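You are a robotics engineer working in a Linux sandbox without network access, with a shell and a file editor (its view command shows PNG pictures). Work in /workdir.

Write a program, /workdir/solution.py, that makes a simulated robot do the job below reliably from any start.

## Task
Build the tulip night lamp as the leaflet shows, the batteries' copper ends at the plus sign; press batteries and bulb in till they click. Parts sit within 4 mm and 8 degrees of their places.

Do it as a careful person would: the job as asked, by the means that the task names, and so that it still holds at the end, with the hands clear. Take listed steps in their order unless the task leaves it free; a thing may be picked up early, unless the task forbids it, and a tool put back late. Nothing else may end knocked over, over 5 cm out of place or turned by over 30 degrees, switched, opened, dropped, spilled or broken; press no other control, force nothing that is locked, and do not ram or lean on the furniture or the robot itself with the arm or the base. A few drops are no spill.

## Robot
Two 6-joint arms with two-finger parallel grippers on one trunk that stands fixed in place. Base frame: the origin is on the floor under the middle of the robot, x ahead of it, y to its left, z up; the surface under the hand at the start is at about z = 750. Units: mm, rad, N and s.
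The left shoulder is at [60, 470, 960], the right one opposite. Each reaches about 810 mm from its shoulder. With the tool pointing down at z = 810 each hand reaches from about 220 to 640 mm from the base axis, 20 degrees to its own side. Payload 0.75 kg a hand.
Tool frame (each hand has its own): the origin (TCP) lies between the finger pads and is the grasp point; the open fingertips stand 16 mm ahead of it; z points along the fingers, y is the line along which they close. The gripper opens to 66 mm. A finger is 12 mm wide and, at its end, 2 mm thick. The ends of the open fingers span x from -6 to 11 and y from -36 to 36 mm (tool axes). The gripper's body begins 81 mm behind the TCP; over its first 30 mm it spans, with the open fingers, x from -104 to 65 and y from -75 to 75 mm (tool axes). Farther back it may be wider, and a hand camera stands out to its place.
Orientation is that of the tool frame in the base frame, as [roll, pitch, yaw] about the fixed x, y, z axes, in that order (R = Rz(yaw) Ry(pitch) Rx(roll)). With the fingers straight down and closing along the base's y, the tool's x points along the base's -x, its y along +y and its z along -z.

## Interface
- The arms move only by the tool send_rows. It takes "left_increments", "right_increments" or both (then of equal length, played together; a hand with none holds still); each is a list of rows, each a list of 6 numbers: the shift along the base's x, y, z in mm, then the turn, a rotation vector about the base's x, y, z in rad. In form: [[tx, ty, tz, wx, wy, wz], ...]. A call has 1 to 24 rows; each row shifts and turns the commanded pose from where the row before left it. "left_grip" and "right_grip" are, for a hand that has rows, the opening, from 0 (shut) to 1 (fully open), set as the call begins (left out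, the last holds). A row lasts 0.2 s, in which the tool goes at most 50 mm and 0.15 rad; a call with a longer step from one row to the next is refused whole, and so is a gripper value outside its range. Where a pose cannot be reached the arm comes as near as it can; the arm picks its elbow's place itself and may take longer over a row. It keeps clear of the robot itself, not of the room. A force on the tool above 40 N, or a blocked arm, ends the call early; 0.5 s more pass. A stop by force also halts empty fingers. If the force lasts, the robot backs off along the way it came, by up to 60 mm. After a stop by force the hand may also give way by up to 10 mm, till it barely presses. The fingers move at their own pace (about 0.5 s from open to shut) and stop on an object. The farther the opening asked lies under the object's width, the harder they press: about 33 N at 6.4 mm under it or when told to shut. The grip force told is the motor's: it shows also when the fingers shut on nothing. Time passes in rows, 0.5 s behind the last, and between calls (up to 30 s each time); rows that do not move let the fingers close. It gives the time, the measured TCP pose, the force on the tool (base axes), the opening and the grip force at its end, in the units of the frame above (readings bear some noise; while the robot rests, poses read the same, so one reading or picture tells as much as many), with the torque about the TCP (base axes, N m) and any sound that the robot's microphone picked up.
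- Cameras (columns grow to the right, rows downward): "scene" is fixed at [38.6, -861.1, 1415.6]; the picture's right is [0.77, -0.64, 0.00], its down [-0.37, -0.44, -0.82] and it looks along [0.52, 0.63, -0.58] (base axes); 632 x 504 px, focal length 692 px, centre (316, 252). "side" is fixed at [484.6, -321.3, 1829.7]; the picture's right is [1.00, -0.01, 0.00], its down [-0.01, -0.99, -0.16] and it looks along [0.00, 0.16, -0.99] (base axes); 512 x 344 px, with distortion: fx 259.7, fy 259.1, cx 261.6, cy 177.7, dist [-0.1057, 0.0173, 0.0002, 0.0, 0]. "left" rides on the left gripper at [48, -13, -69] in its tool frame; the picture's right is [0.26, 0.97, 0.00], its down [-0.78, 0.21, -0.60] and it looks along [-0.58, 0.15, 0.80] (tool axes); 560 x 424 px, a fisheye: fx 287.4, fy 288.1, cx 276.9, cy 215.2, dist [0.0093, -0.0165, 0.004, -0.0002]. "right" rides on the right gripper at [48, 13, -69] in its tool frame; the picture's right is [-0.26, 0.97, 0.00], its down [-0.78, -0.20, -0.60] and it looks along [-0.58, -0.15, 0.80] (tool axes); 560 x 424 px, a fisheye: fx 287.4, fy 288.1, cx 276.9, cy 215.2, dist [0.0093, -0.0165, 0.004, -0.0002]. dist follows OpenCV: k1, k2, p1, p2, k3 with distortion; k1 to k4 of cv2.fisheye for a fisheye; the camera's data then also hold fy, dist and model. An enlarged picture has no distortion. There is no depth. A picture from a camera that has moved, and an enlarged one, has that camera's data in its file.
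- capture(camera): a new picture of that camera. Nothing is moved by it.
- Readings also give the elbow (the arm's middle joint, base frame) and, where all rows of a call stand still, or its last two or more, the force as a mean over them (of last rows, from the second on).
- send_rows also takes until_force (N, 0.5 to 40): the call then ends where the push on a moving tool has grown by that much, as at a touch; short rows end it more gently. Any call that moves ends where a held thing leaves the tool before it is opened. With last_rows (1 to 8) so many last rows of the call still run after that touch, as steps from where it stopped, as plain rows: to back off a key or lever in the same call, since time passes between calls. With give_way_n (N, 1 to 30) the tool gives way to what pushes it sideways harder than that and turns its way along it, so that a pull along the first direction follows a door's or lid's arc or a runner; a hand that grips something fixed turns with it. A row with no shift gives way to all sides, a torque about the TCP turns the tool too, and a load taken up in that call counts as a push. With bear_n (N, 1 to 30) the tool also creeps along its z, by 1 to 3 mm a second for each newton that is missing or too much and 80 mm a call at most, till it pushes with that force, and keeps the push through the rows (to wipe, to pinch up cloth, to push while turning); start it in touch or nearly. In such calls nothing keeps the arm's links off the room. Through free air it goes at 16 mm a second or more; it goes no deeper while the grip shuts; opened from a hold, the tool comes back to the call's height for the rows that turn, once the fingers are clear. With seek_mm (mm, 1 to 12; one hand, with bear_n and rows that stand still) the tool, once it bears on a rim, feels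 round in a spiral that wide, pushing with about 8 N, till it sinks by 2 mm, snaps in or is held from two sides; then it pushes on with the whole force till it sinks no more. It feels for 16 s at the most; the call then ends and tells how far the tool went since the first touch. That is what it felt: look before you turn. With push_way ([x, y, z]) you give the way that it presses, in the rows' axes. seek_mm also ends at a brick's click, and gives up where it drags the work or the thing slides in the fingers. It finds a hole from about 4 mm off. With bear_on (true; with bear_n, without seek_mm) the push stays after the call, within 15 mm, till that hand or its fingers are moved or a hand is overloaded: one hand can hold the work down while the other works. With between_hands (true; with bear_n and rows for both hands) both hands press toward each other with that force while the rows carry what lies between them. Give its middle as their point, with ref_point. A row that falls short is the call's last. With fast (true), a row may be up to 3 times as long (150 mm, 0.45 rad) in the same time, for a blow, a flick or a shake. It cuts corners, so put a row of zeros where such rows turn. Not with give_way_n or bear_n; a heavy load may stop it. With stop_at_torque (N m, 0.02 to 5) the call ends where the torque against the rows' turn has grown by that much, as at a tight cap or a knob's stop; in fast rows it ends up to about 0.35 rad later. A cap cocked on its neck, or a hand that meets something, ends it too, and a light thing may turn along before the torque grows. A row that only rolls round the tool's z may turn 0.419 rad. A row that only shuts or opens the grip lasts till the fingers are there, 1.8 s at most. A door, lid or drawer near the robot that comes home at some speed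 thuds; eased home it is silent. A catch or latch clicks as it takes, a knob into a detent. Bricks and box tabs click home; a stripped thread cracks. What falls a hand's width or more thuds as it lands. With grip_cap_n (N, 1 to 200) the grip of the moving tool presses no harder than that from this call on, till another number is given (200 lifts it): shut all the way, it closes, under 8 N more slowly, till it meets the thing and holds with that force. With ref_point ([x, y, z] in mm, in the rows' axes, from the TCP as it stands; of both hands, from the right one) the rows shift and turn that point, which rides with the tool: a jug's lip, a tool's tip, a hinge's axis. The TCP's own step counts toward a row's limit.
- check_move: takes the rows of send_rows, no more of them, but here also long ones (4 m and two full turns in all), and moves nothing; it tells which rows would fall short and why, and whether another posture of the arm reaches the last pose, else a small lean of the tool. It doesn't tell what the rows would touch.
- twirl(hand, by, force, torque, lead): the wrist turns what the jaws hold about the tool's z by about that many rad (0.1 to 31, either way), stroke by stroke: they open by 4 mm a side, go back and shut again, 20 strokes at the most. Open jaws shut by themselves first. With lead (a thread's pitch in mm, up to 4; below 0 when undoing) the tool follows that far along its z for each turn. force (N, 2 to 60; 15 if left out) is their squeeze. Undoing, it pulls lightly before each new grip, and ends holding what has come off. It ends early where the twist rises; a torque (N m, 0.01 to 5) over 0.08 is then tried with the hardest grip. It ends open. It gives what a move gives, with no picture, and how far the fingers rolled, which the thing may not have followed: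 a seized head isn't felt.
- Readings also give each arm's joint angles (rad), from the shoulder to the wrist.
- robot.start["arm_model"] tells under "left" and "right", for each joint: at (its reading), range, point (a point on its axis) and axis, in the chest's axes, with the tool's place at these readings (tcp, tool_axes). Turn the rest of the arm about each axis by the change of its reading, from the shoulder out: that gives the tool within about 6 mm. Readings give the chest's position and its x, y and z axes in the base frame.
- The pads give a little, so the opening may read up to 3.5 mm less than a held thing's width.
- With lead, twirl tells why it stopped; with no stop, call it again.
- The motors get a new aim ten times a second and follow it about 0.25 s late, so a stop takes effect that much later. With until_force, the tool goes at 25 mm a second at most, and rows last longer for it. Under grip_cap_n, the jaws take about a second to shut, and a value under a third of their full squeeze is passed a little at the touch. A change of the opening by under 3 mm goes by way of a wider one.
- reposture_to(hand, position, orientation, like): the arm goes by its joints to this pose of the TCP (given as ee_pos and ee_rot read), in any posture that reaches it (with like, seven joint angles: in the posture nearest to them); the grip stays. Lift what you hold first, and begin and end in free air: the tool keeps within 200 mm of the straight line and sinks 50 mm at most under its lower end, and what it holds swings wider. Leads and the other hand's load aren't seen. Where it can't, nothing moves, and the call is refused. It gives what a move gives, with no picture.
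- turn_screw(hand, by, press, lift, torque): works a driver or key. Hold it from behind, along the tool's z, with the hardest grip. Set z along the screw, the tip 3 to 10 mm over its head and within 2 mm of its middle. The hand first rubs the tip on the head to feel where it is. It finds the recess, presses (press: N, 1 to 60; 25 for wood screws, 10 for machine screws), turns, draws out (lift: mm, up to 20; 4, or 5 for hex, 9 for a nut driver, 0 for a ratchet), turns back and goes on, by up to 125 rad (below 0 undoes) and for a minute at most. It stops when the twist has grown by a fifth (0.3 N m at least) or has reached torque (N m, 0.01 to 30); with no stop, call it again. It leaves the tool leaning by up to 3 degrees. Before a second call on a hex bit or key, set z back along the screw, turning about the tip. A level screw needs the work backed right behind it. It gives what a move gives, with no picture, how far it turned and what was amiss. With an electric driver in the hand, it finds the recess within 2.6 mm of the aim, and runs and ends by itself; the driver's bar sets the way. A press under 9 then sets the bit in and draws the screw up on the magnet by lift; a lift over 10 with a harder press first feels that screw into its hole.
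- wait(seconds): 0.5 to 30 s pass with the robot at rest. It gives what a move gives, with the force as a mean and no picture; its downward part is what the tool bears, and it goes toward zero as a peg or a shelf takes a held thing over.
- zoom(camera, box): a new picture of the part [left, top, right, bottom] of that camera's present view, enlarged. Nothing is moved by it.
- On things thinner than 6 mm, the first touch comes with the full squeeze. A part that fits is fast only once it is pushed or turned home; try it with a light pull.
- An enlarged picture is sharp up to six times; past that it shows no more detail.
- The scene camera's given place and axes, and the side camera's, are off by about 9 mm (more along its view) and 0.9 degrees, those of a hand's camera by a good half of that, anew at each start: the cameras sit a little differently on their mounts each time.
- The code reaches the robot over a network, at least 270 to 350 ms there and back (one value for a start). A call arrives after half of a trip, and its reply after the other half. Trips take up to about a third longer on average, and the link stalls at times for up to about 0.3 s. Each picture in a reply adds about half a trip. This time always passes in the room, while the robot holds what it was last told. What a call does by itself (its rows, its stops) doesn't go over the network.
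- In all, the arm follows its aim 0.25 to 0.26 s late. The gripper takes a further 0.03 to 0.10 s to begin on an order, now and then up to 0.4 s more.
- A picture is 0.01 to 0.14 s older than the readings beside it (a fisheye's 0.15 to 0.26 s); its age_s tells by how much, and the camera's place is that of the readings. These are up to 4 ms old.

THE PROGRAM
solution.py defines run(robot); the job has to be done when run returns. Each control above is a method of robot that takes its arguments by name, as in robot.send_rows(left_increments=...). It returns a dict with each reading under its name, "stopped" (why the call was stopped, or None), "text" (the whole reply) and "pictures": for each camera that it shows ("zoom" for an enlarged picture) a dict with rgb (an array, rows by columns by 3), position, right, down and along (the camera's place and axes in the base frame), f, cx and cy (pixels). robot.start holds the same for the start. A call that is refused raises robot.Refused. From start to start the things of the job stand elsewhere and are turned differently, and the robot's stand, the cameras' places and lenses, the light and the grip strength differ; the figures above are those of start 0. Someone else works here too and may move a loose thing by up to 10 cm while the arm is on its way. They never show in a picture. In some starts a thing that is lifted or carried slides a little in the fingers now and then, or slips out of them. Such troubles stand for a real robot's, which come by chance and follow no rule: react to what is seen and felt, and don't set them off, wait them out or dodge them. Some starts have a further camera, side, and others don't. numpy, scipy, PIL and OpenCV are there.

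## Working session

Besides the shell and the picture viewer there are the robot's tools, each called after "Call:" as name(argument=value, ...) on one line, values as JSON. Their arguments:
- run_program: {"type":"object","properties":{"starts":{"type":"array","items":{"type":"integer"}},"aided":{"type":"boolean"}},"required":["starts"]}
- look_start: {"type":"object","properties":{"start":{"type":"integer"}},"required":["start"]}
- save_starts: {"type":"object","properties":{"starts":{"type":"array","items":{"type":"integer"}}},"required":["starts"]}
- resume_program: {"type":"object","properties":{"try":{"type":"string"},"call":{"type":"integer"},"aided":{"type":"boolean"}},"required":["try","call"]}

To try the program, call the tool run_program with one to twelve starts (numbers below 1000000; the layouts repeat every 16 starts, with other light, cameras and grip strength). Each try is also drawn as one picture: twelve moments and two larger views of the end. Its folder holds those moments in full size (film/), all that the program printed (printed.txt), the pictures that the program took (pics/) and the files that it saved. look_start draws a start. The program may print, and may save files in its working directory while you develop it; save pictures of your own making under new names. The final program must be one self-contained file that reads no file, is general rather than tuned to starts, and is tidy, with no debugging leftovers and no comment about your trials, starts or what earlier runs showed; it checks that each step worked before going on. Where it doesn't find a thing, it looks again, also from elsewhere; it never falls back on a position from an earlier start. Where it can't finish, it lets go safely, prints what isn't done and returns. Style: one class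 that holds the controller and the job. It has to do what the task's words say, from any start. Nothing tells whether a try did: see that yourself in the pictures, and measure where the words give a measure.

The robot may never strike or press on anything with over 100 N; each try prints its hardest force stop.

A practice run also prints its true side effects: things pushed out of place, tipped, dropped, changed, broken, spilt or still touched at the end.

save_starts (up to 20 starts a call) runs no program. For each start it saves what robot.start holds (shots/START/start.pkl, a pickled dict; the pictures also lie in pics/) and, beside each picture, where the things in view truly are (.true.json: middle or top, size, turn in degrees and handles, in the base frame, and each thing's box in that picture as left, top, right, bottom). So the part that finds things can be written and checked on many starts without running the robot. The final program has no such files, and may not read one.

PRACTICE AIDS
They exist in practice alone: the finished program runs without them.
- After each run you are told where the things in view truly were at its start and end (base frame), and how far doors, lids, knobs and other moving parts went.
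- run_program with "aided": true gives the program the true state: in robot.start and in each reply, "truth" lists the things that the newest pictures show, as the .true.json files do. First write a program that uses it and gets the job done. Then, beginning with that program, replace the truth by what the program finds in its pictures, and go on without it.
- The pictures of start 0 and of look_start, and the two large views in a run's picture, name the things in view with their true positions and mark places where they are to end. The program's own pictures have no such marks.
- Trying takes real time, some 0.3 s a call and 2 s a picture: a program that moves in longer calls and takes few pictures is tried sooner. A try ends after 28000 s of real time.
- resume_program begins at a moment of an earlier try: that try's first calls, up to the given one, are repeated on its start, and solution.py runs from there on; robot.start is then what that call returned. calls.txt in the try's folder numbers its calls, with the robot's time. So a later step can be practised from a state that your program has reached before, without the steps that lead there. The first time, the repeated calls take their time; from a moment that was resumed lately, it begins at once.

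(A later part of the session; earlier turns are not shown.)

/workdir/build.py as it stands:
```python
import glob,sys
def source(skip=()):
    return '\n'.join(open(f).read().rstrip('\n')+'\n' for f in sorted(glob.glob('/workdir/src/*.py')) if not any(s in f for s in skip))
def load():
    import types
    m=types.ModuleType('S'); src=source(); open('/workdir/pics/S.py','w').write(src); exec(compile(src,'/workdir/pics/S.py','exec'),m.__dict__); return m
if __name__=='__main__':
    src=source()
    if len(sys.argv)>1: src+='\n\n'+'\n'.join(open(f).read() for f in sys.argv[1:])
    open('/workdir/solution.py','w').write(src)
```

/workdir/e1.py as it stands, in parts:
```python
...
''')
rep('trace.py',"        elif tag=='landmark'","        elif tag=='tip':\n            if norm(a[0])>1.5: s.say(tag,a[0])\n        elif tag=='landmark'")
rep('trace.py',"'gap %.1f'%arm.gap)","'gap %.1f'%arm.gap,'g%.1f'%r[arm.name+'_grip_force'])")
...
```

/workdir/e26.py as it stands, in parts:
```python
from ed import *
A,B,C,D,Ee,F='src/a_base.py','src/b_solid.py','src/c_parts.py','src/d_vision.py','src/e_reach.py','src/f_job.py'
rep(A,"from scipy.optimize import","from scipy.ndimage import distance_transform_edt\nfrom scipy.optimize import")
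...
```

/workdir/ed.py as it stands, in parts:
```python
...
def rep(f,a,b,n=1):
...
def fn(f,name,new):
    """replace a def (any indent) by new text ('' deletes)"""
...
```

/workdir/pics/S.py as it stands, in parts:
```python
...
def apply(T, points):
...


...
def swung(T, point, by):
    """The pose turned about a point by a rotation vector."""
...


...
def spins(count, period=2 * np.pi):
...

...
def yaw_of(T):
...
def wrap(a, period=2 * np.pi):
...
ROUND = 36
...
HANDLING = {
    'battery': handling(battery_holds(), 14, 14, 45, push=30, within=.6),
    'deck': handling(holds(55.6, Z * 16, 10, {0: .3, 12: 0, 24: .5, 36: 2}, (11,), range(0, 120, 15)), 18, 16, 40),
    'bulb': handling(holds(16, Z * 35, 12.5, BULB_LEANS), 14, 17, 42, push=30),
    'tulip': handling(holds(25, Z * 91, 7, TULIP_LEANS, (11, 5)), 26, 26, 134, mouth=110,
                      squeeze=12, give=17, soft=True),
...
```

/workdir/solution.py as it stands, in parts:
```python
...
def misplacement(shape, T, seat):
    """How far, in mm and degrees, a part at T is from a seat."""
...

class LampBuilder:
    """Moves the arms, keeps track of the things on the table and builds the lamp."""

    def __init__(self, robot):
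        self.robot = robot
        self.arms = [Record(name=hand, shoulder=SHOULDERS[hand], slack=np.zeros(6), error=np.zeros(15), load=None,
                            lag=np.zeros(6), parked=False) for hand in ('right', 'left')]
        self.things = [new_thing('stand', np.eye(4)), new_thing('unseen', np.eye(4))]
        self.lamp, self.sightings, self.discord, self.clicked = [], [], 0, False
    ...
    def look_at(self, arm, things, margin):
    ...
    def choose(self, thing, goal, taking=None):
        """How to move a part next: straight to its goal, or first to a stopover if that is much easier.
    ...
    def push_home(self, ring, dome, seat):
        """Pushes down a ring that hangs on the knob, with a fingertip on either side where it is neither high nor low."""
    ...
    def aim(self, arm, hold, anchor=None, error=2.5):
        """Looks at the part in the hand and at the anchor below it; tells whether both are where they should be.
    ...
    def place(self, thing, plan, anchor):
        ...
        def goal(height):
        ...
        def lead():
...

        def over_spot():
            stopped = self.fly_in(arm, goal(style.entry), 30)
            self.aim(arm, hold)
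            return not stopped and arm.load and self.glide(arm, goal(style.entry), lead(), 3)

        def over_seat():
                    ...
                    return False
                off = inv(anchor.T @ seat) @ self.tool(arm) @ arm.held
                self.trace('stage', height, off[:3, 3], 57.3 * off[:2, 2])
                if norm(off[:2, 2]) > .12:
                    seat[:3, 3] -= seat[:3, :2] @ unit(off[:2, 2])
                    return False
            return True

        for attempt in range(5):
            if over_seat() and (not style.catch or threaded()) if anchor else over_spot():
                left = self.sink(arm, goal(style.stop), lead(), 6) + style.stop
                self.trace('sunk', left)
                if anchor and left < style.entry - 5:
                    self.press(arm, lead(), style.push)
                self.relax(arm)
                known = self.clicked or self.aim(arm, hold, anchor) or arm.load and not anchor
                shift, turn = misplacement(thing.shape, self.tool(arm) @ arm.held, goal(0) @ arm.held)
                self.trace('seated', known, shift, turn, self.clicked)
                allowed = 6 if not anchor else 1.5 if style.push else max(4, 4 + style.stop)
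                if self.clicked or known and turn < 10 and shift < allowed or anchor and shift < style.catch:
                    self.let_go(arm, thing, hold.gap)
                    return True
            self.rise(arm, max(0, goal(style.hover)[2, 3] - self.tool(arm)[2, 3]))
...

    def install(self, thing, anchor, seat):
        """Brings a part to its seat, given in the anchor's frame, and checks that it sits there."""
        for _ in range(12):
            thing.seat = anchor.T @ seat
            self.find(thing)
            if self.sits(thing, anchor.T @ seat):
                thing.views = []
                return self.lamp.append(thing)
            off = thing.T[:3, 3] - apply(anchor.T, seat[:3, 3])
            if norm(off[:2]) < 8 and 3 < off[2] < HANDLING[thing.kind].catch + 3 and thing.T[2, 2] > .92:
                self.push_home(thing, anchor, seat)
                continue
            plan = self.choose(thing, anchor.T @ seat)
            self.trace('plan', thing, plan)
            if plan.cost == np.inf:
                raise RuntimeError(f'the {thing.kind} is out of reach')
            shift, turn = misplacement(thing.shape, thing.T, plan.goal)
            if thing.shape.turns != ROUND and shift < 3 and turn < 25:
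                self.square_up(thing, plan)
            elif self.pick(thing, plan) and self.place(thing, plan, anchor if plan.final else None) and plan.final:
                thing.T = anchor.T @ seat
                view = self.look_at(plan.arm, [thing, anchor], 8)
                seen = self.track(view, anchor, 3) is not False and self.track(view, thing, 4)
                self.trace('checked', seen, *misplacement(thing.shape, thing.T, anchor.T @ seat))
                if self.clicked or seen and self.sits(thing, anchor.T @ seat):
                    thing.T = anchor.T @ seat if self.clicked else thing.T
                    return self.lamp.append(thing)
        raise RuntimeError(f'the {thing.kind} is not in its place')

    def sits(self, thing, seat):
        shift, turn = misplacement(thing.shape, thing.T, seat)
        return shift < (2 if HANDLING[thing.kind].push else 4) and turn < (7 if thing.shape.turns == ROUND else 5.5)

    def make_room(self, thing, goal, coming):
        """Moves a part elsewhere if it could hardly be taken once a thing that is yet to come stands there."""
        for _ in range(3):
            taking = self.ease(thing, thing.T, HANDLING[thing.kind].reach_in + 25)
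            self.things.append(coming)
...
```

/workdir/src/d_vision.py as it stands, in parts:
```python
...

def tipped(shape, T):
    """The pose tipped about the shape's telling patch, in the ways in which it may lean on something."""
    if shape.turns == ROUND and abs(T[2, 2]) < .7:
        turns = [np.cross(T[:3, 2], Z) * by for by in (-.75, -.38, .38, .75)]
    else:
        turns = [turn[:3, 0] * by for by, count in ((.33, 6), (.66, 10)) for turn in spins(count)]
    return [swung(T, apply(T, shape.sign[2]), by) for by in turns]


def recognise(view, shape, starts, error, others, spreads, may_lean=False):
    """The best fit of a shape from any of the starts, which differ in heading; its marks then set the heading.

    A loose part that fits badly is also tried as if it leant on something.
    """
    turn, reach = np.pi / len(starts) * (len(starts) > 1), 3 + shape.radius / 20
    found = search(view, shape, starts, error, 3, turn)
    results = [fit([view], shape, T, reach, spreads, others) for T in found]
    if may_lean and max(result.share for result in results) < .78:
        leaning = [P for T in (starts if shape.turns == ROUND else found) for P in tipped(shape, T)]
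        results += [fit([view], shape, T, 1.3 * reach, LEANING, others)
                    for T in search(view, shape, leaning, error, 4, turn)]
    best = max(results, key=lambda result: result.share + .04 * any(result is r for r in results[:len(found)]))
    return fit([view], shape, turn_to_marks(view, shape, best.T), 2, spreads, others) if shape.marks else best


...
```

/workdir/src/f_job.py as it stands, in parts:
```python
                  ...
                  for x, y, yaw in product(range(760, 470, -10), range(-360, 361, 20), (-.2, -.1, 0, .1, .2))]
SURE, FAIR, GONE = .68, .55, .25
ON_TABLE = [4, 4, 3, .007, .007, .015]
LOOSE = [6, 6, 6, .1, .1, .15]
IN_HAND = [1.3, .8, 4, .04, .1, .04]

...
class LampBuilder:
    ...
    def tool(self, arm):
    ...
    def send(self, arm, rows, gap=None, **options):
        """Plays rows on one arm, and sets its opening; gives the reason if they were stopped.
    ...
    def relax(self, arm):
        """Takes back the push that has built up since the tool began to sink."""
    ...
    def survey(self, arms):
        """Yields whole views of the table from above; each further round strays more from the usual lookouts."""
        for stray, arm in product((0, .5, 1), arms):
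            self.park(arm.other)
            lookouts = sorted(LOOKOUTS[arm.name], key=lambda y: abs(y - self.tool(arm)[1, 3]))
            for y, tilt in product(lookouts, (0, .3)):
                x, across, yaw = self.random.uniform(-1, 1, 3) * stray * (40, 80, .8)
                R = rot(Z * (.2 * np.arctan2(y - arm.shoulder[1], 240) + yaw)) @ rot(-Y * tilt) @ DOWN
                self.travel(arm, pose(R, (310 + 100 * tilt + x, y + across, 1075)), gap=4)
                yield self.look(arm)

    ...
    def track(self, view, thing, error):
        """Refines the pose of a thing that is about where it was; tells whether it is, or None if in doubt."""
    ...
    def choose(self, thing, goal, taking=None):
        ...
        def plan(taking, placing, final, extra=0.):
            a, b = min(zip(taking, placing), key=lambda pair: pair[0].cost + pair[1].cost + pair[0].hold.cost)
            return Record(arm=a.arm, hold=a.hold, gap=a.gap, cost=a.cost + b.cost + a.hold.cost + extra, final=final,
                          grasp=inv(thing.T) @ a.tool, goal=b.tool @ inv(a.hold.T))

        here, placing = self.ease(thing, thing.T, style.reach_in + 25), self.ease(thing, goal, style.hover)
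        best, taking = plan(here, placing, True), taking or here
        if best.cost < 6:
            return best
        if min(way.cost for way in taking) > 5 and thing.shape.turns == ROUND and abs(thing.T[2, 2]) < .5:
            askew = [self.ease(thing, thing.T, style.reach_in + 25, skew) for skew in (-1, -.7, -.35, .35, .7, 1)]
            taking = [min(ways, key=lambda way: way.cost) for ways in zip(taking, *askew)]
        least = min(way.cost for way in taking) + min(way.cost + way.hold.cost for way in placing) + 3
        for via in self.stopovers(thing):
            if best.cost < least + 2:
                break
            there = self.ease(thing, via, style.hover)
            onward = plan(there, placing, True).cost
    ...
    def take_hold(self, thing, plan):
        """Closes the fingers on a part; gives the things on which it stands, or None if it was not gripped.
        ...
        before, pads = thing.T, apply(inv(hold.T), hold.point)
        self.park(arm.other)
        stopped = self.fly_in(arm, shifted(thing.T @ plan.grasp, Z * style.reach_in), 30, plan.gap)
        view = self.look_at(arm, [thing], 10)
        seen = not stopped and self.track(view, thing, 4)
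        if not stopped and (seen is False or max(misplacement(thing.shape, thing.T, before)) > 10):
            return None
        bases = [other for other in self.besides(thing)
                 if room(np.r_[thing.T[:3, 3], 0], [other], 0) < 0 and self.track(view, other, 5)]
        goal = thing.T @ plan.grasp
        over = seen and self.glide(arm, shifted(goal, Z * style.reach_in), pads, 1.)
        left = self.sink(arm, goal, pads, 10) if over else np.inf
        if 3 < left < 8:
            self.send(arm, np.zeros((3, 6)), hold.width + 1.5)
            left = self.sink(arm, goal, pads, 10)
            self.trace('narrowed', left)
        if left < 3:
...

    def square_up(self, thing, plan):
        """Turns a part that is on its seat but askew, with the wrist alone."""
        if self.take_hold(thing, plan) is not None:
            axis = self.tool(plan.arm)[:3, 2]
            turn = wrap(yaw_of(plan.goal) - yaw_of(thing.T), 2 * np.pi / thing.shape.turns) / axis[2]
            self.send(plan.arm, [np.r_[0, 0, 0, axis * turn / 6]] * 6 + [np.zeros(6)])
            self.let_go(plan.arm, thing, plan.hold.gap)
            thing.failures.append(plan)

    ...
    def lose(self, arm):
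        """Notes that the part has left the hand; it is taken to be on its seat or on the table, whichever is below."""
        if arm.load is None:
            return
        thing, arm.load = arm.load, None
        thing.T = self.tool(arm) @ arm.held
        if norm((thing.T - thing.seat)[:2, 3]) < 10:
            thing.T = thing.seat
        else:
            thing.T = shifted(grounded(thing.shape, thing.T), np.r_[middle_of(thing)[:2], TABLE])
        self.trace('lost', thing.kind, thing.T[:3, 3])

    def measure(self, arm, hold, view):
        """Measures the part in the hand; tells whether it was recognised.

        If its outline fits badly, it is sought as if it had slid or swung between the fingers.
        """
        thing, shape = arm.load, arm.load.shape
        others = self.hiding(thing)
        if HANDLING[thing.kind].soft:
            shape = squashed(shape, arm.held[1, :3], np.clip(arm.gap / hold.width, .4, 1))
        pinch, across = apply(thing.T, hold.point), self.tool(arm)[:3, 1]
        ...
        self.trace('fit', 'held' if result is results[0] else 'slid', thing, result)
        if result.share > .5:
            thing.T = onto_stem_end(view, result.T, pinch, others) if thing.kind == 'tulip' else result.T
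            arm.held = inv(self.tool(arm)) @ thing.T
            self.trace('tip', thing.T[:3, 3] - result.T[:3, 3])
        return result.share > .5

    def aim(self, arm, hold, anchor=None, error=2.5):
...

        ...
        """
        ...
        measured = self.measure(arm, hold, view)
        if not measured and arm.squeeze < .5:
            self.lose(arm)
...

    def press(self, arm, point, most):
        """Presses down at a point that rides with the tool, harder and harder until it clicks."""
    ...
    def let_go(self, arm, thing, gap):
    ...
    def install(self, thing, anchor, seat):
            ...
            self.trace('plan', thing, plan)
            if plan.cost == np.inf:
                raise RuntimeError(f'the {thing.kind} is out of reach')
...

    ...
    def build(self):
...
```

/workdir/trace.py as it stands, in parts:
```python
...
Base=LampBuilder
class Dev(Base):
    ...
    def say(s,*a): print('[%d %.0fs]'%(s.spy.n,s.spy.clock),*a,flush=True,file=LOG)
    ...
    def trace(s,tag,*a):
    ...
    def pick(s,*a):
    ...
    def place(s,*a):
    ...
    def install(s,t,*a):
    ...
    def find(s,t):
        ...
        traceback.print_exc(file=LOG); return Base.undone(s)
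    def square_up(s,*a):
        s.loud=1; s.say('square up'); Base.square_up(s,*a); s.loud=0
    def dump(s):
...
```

```bash
cd /workdir && cp -r src src_028 && cat > e32.py <<'E'
from ed import *
J='src/f_job.py'; V='src/d_vision.py'
rep(J,"product(lookouts, (0, .3))","product(lookouts, (0, .33, .66))")
fn(V,'tipped','''def tipped(shape, T):
    """The pose tipped about the shape's telling patch, in the ways in which it may lean on something."""
    if shape.turns != ROUND:
        turns = [turn[:3, 0] * by for by, count in ((.33, 6), (.66, 10)) for turn in spins(count)]
    else:
        turns = [np.cross(T[:3, 2], Z) * by for by in (-.75, -.38, .38, .75)]
    return [swung(T, apply(T, shape.sign[2]), by) for by in turns]
''')
rep(V,"""    A loose part that fits badly is also tried as if it leant on something.""","""    A loose part that fits badly is also tried as if it leant on something, unless it is round and stands.""")
rep(V,"""    if may_lean and max(result.share for result in results) < .78:""","""    stands = shape.turns == ROUND and abs(starts[0][2, 2]) > .7
    if may_lean and not stands and max(result.share for result in results) < .78:""")
rep(J,"""        if norm((thing.T - thing.seat)[:2, 3]) < 10:""","""        if norm((thing.T - thing.seat)[:2, 3]) < 45:""")
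rep(J,"""it is taken to be on its seat or on the table, whichever is below.""","""it is taken to be on its seat if that is near, else on the table.""")
rep(J,"""        if min(way.cost for way in taking) > 5 and thing.shape.turns == ROUND and abs(thing.T[2, 2]) < .5:""","""        if min(way.cost for way in taking) > 5 and not style.soft and abs(thing.T[2, 2]) < .5:""")
rep(J,"""[other], 0) < 0 and self.track(view, other, 5)]""","""[other], 0) < 3 and self.track(view, other, 5)]""")
rep(J,"""        If its outline fits badly, it is sought as if it had slid or swung between the fingers.
""","""        If its outline fits badly, it is sought as if it had slid or swung between the fingers. It has to fit
        better if the fingers do not feel it.
""")
rep(J,"""        if result.share > .5:
            thing.T = onto""","""        recognised = result.share > (.5 if arm.squeeze > FELT else SURE)
        if recognised:
            thing.T = onto""")
rep(J,"        return result.share > .5\n","        return recognised\n")
rep(J,"if not measured and arm.squeeze < .5:","if not measured and arm.squeeze < FELT:")
rep(J,"SURE, FAIR, GONE = .68, .55, .25\n","SURE, FAIR, GONE = .68, .55, .25\nFELT = .45\nRECKLESS = 60\n")
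rep(J,"if plan.cost == np.inf:","if plan.cost > RECKLESS:")
fn(J,'square_up','''    def set_right(self, thing, plan):
        """Presses home a part that stands loose in its seat, or turns one that is askew, with the wrist alone."""
        arm, style = plan.arm, HANDLING[thing.kind]
        if self.take_hold(thing, plan) is None:
            return
        if style.push:
            self.press(arm, arm.held[:3, 3], style.push)
            self.relax(arm)
        else:
            axis = self.tool(arm)[:3, 2]
            turn = wrap(yaw_of(plan.goal) - yaw_of(thing.T), 2 * np.pi / thing.shape.turns) / axis[2]
            self.send(arm, [np.r_[0, 0, 0, axis * turn / 6]] * 6 + [np.zeros(6)])
        self.let_go(arm, thing, plan.hold.gap)
        thing.failures.append(plan)
''')
E
cat ed.py; python3 seg.py 028:96 252 267 | cut -c1-135;python3 seg.py 028:105 228 244 | cut -c1-135
```

```text
import re
def rep(f,a,b,n=1):
    f='/workdir/src/'+f if '/' not in f and f[1]=='_' else f
    s=open(f).read(); assert s.count(a)>=1,('missing',a[:60]); assert n!=1 or s.count(a)==1,('many',a[:60]); open(f,'w').write(s.replace(a,b))
def fn(f,name,new):
    """replace a def (any indent) by new text ('' deletes)"""
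    f='/workdir/src/'+f if '/' not in f and f[1]=='_' else f
    L=open(f).read().split('\n'); i=[k for k,l in enumerate(L) if re.match(r'\s*def %s\('%name,l)]; assert len(i)==1,(name,i); i=i[0]
    ind=len(L[i])-len(L[i].lstrip()); j=i+1
    while j<len(L) and (not L[j].strip() or len(L[j])-len(L[j].lstrip())>ind): j+=1
    if new.strip():
        while not L[j-1].strip(): j-=1
        L[i:j]=new.strip('\n').split('\n')
    else: L[i:j]=[]
    open(f,'w').write('\n'.join(L))
[252] fit track deck 0.84 moved [0.6 0.7 0.7 0.3 -0.1 -0. ] vs [-5.3 2.9 2.3]
[252] fit held bulb 0.84 moved [0.2 -0.3 -0.1 -0.4 0.4 -0. ] vs [-5.4 3.4 1.5]
[253] mv r [-3.6 -4.2 4.6 2.5 1.5 -1. ] -> [563.5 -193.2 872.2] F [1.1 0.9 1.2] gap 14.5 g33.6
[254] mv r [-1.5 1.8 -9.8] -> [561.5 -192.6 862.7] F [1.1 1.9 2.2] gap 14.5 g32.7
[255] fit track deck 0.85 moved [-0.3 -0.3 -1. 0.1 0.1 -0. ] vs [-5.6 2.6 1.3]
[255] fit held bulb 0.84 moved [-0.1 0. -0. 0.2 0.1 -0. ] vs [-5.4 2.5 0.2]
[256] mv r [2.5 0.3 0.6 -0.3 -0.1 0.3] -> [565.4 -191.1 862.8] F [2.2 1.3 2.6] gap 14.5 g33.5
[257] mv r [-3.4 -0.6 -6.8] -> [561.5 -191.1 856. ] F [2.5 0.9 1. ] gap 14.5 g32.8
[257] #### DROP bulb entry [569.6 -195. 811. ]
[260] mv r [0.6 0.1 -4.9] -> [560.8 -191.3 851.7] F [-5. -4.1 4.8] gap 14.6 g33.4
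[261] mv r [0.6 0. -5.8] -> [561.2 -191.5 847.9] F [-4.6 -4.2 6.3] gap 14.6 g33.4
[261] sunk 11.48
[262] mv r [-3.7 -2. -9.9 -0.1 1.2 -0.4] -> [561.7 -191.6 846.2] F [-1.3 -2. 8.7] gap 14.6 g32.8
[263] ! right None snap F [-0.2 -1.7 11.6]
[263] mv r [-3.7 -2. -9.9 -0.1 1.2 -0.4] -> [561.3 -191.6 842.4] F [-0.2 -1.7 11.6] gap 14.6 g32.6
[264] mv r [6.6 3.7 18.9 0.2 -2.5 0.7] -> [561.3 -191.6 842.5] F [-4.1 -4.2 2.8] gap 14.6 g32.5
[264] seated True 6.09 0.35 True
[265] mv r [0. 0. 0. 0. 0. 0.] -> [561.2 -192.5 843.3] F [-2.3 -2.4 -1. ] gap 28.4 g0.3
[266] mv r [3.4 3.1 60. 1.6 -1.5 -0.4] -> [561. -190.6 878.6] F [1. 0.4 -3.4] gap 28.4 g0.1
[266] placed True
[267] fit track deck 0.75 moved [0.1 -0.6 0.1 -0.1 -0.1 -0. ] vs [-5.5 3. 1.4]
[267] fit track bulb 0.91 moved [1. -1.4 -0.3 -0.5 -1. -0. ] vs [-4.9 2.4 -0.3]
[267] checked True 1.22 0.94
[267] === install tulip
[228] mv r [-175.1 -176. 34. 110.4 19.3 92.5] -> [297.5 -186.8 882.2] F [-3.9 -1.1 3.4] gap 14.5 g32.7
[229] mv r [-175.1 -176. 34. 110.4 19.3 92.5] -> [297.3 -184.8 871.7] F [-4.6 -1.9 3.5] gap 14.5 g32.8
[230] fit track deck 0.77 moved [0.2 -1. -0.9 -0.1 -0.2 -0. ] vs [-2.8 -2.8 0.9]
[230] fit held bulb 0.68 moved [-0.2 0.4 -0.2 0. 0. -0. ] vs [-3.8 -2.2 -0.8]
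[231] mv r [4.3 3.4 -11.2 5.4 -1.8 -7.3] -> [298.4 -177.8 860.3] F [-3.4 -1.8 2.9] gap 14.5 g32.9
[232] mv r [3.3 -3.6 0.2 -0.4 -0.1 -0.4] -> [302.5 -182.8 860.4] F [-4.2 -2.6 3.9] gap 14.5 g33.1
[233] mv r [-1.4 2.8 -5.1] -> [301.4 -180. 856.2] F [-3. -1.6 2.6] gap 14.5 g33.1
[234] fit track deck 0.86 moved [0.3 -0.4 0.1] vs [-2.5 -3.2 1. ]
[234] fit held bulb 0.66 moved [0.1 -0.3 0.1 -0.4 -0.6 0. ] vs [-3.4 -2.9 0.3]
[235] mv r [-0.2 0.5 -9.7] -> [301.1 -179. 847.5] F [-3.2 -1.8 3. ] gap 14.5 g32.9
[235] #### DROP bulb entry [292.6 -169.9 810. ]
[238] mv r [-0.3 -0.7 -5.] -> [300.7 -178.8 844.3] F [-3.6 -2.3 5.7] gap 14.4 g33.2
[239] mv r [0.3 -0.7 -5.9] -> [301.1 -178.7 839.7] F [-5.8 -1.7 8.3] gap 14.4 g32.8
[239] sunk 11.25
[240] ! right None snap F [-4.2 -0.8 9.1]
[240] mv r [-1.9 -1.2 -4.3 -0.7 0. 0.3] -> [301.2 -178.8 836.2] F [-4.2 -0.8 9.1] gap 14.4 g32.9
[241] mv r [1.8 2.5 4.8 0.8 -0.1 -0.2] -> [301.5 -178.6 836.1] F [-5. -2.9 4.7] gap 14.4 g32.7
[241] seated True 7.66 0.71 True
[242] mv r [0. 0. 0. 0. 0. 0.] -> [301.9 -178.2 835.3] F [-2.8 -2.4 2.4] gap 28.6 g0.0
[243] mv r [-0.9 -0.7 48.6 0.4 -0.3 0.2] -> [299.6 -179.2 870.8] F [5.1 3. -5.6] gap 28.6 g0.1
[243] placed True
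[244] fit track deck 0.78 moved [0.3 0.4 -0.1 0. -0.1 -0. ] vs [-2.2 -2.8 0.9]
[244] fit track bulb 0.78 moved [-0.8 1.4 0.9 -1.8 -0.4 -0. ] vs [-3.4 -1.1 -0.5]
[244] checked True 1.8 1.84
[244] === install tulip
```

```bash
cd /workdir && cat >> e32.py <<'E'
fn(J,'install','''    def install(self, thing, anchor, seat):
        """Brings a part to its seat, given in the anchor's frame, and checks that it sits there."""
        for _ in range(12):
            thing.seat = anchor.T @ seat
            self.find(thing)
            if sits(thing, anchor.T @ seat) or self.advance(thing, anchor, seat):
                thing.views = []
                return self.lamp.append(thing)
        raise RuntimeError(f'the {thing.kind} is not in its place')

    def advance(self, thing, anchor, seat):
        """Makes the next move that takes a part toward its seat; tells whether it is known to be there."""
        style, off = HANDLING[thing.kind], thing.T[:3, 3] - apply(anchor.T, seat[:3, 3])
        hangs = norm(off[:2]) < 8 and off[2] > 1 and thing.T[2, 2] > .92
        if hangs and 3 < off[2] < style.catch + 3:
            self.push_home(thing, anchor, seat)
            return False
        plan = self.choose(thing, anchor.T @ seat)
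        self.trace('plan', thing, plan)
        if plan.cost > RECKLESS:
            raise RuntimeError(f'the {thing.kind} cannot be reached safely')
        shift, turn = misplacement(thing.shape, thing.T, plan.goal)
        if hangs and style.push and shift < style.entry - 5 or thing.shape.turns != ROUND and shift < 3 and turn < 25:
            return self.set_right(thing, plan)
        moved = self.pick(thing, plan) and self.place(thing, plan, anchor if plan.final else None)
        return moved and plan.final and self.check(plan.arm, thing, anchor, seat)

    def check(self, arm, thing, anchor, seat):
        """Whether a part that was just let go has clicked, or is seen on its seat."""
        thing.T = anchor.T @ seat
        view = self.look_at(arm, [thing, anchor], 8)
        anchored = self.track(view, anchor, 6) is not False
        thing.T = anchor.T @ seat
        seen = self.clicked or anchored and self.track(view, thing, 4)
        self.trace('checked', seen, *misplacement(thing.shape, thing.T, anchor.T @ seat))
        return seen and sits(thing, anchor.T @ seat)
''')
fn(J,'sits','')
rep(J,'''class LampBuilder:''','''def sits(thing, seat):
    shift, turn = misplacement(thing.shape, thing.T, seat)
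    return shift < (2 if HANDLING[thing.kind].push else 4) and turn < (7 if thing.shape.turns == ROUND else 5.5)


class LampBuilder:''')
rep(J,'''or turns one that is askew, with the wrist alone."""''','''or turns one that is askew; tells whether it clicked."""''')
rep(J,'''        if self.take_hold(thing, plan) is None:
            return
''','''        if self.take_hold(thing, plan) is None:
            return False
''')
rep(J,'''        self.let_go(arm, thing, plan.hold.gap)
        thing.failures.append(plan)
''','''        self.let_go(arm, thing, plan.hold.gap)
        thing.failures.append(plan)
        return self.clicked
''')
rep(J,'''                if anchor and left < style.entry - 5:
                    self.press(arm, lead(), style.push)
''','''                if anchor and style.push and (entered() or self.aim(arm, hold, anchor) and entered()):
                    self.press(arm, lead(), style.push)
''')
rep(J,'''        def over_spot():''','''        def entered():
            return apply(self.tool(arm), lead())[2] < apply(goal(style.entry - 5), lead())[2]

        def over_spot():''')
rep(J,"for attempt in range(5):\n            if over_seat()","for attempt in range(5 if anchor else 3):\n            if over_seat()")
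rep('trace.py',"""    def square_up(s,*a):
        s.loud=1; s.say('square up'); Base.square_up(s,*a); s.loud=0""","""    def set_right(s,*a):
        s.loud=1; s.say('square up'); r=Base.set_right(s,*a); s.loud=0; return r""")
E
python3 e32.py && python3 build.py trace.py && python3 -m pyflakes solution.py | head; grep -n "self.sits\|square_up" solution.py; grep -h ' plan ' runs/02[1-8]_*/log.txt | sed 's/.*plan \([a-z]*\).*cost \([0-9.inf]*\).*/\1 \2/' | awk '$2>22' | sort -k2 -n | tr '\n' ';'
```

```text
ring inf;ring 22.5;battery 24.1;ring 24.7;bulb 25.8;battery 26.2;bulb 26.6;bulb 29.1;bulb 29.2;bulb 30.2;bulb 30.3;bulb 31.0;bulb 31.1;bulb 31.3;bulb 31.3;bulb 33.3;bulb 34.9;bulb 38.7;ring 41.0;ring 43.4;ring 108.4;ring 129.8;ring 157.5;ring 176.8;ring 180.4;ring 181.2;ring 205.9;ring 275.1;ring 277.2;ring 295.4;ring 307.7;
python3.13: No module named pyflakes
```

```bash
cd /workdir && sed -i 's/RECKLESS = 60/RECKLESS = 90/' src/f_job.py && python3 build.py trace.py && python3 -c "
import build; build.load()"
```

```text
(no output)
```

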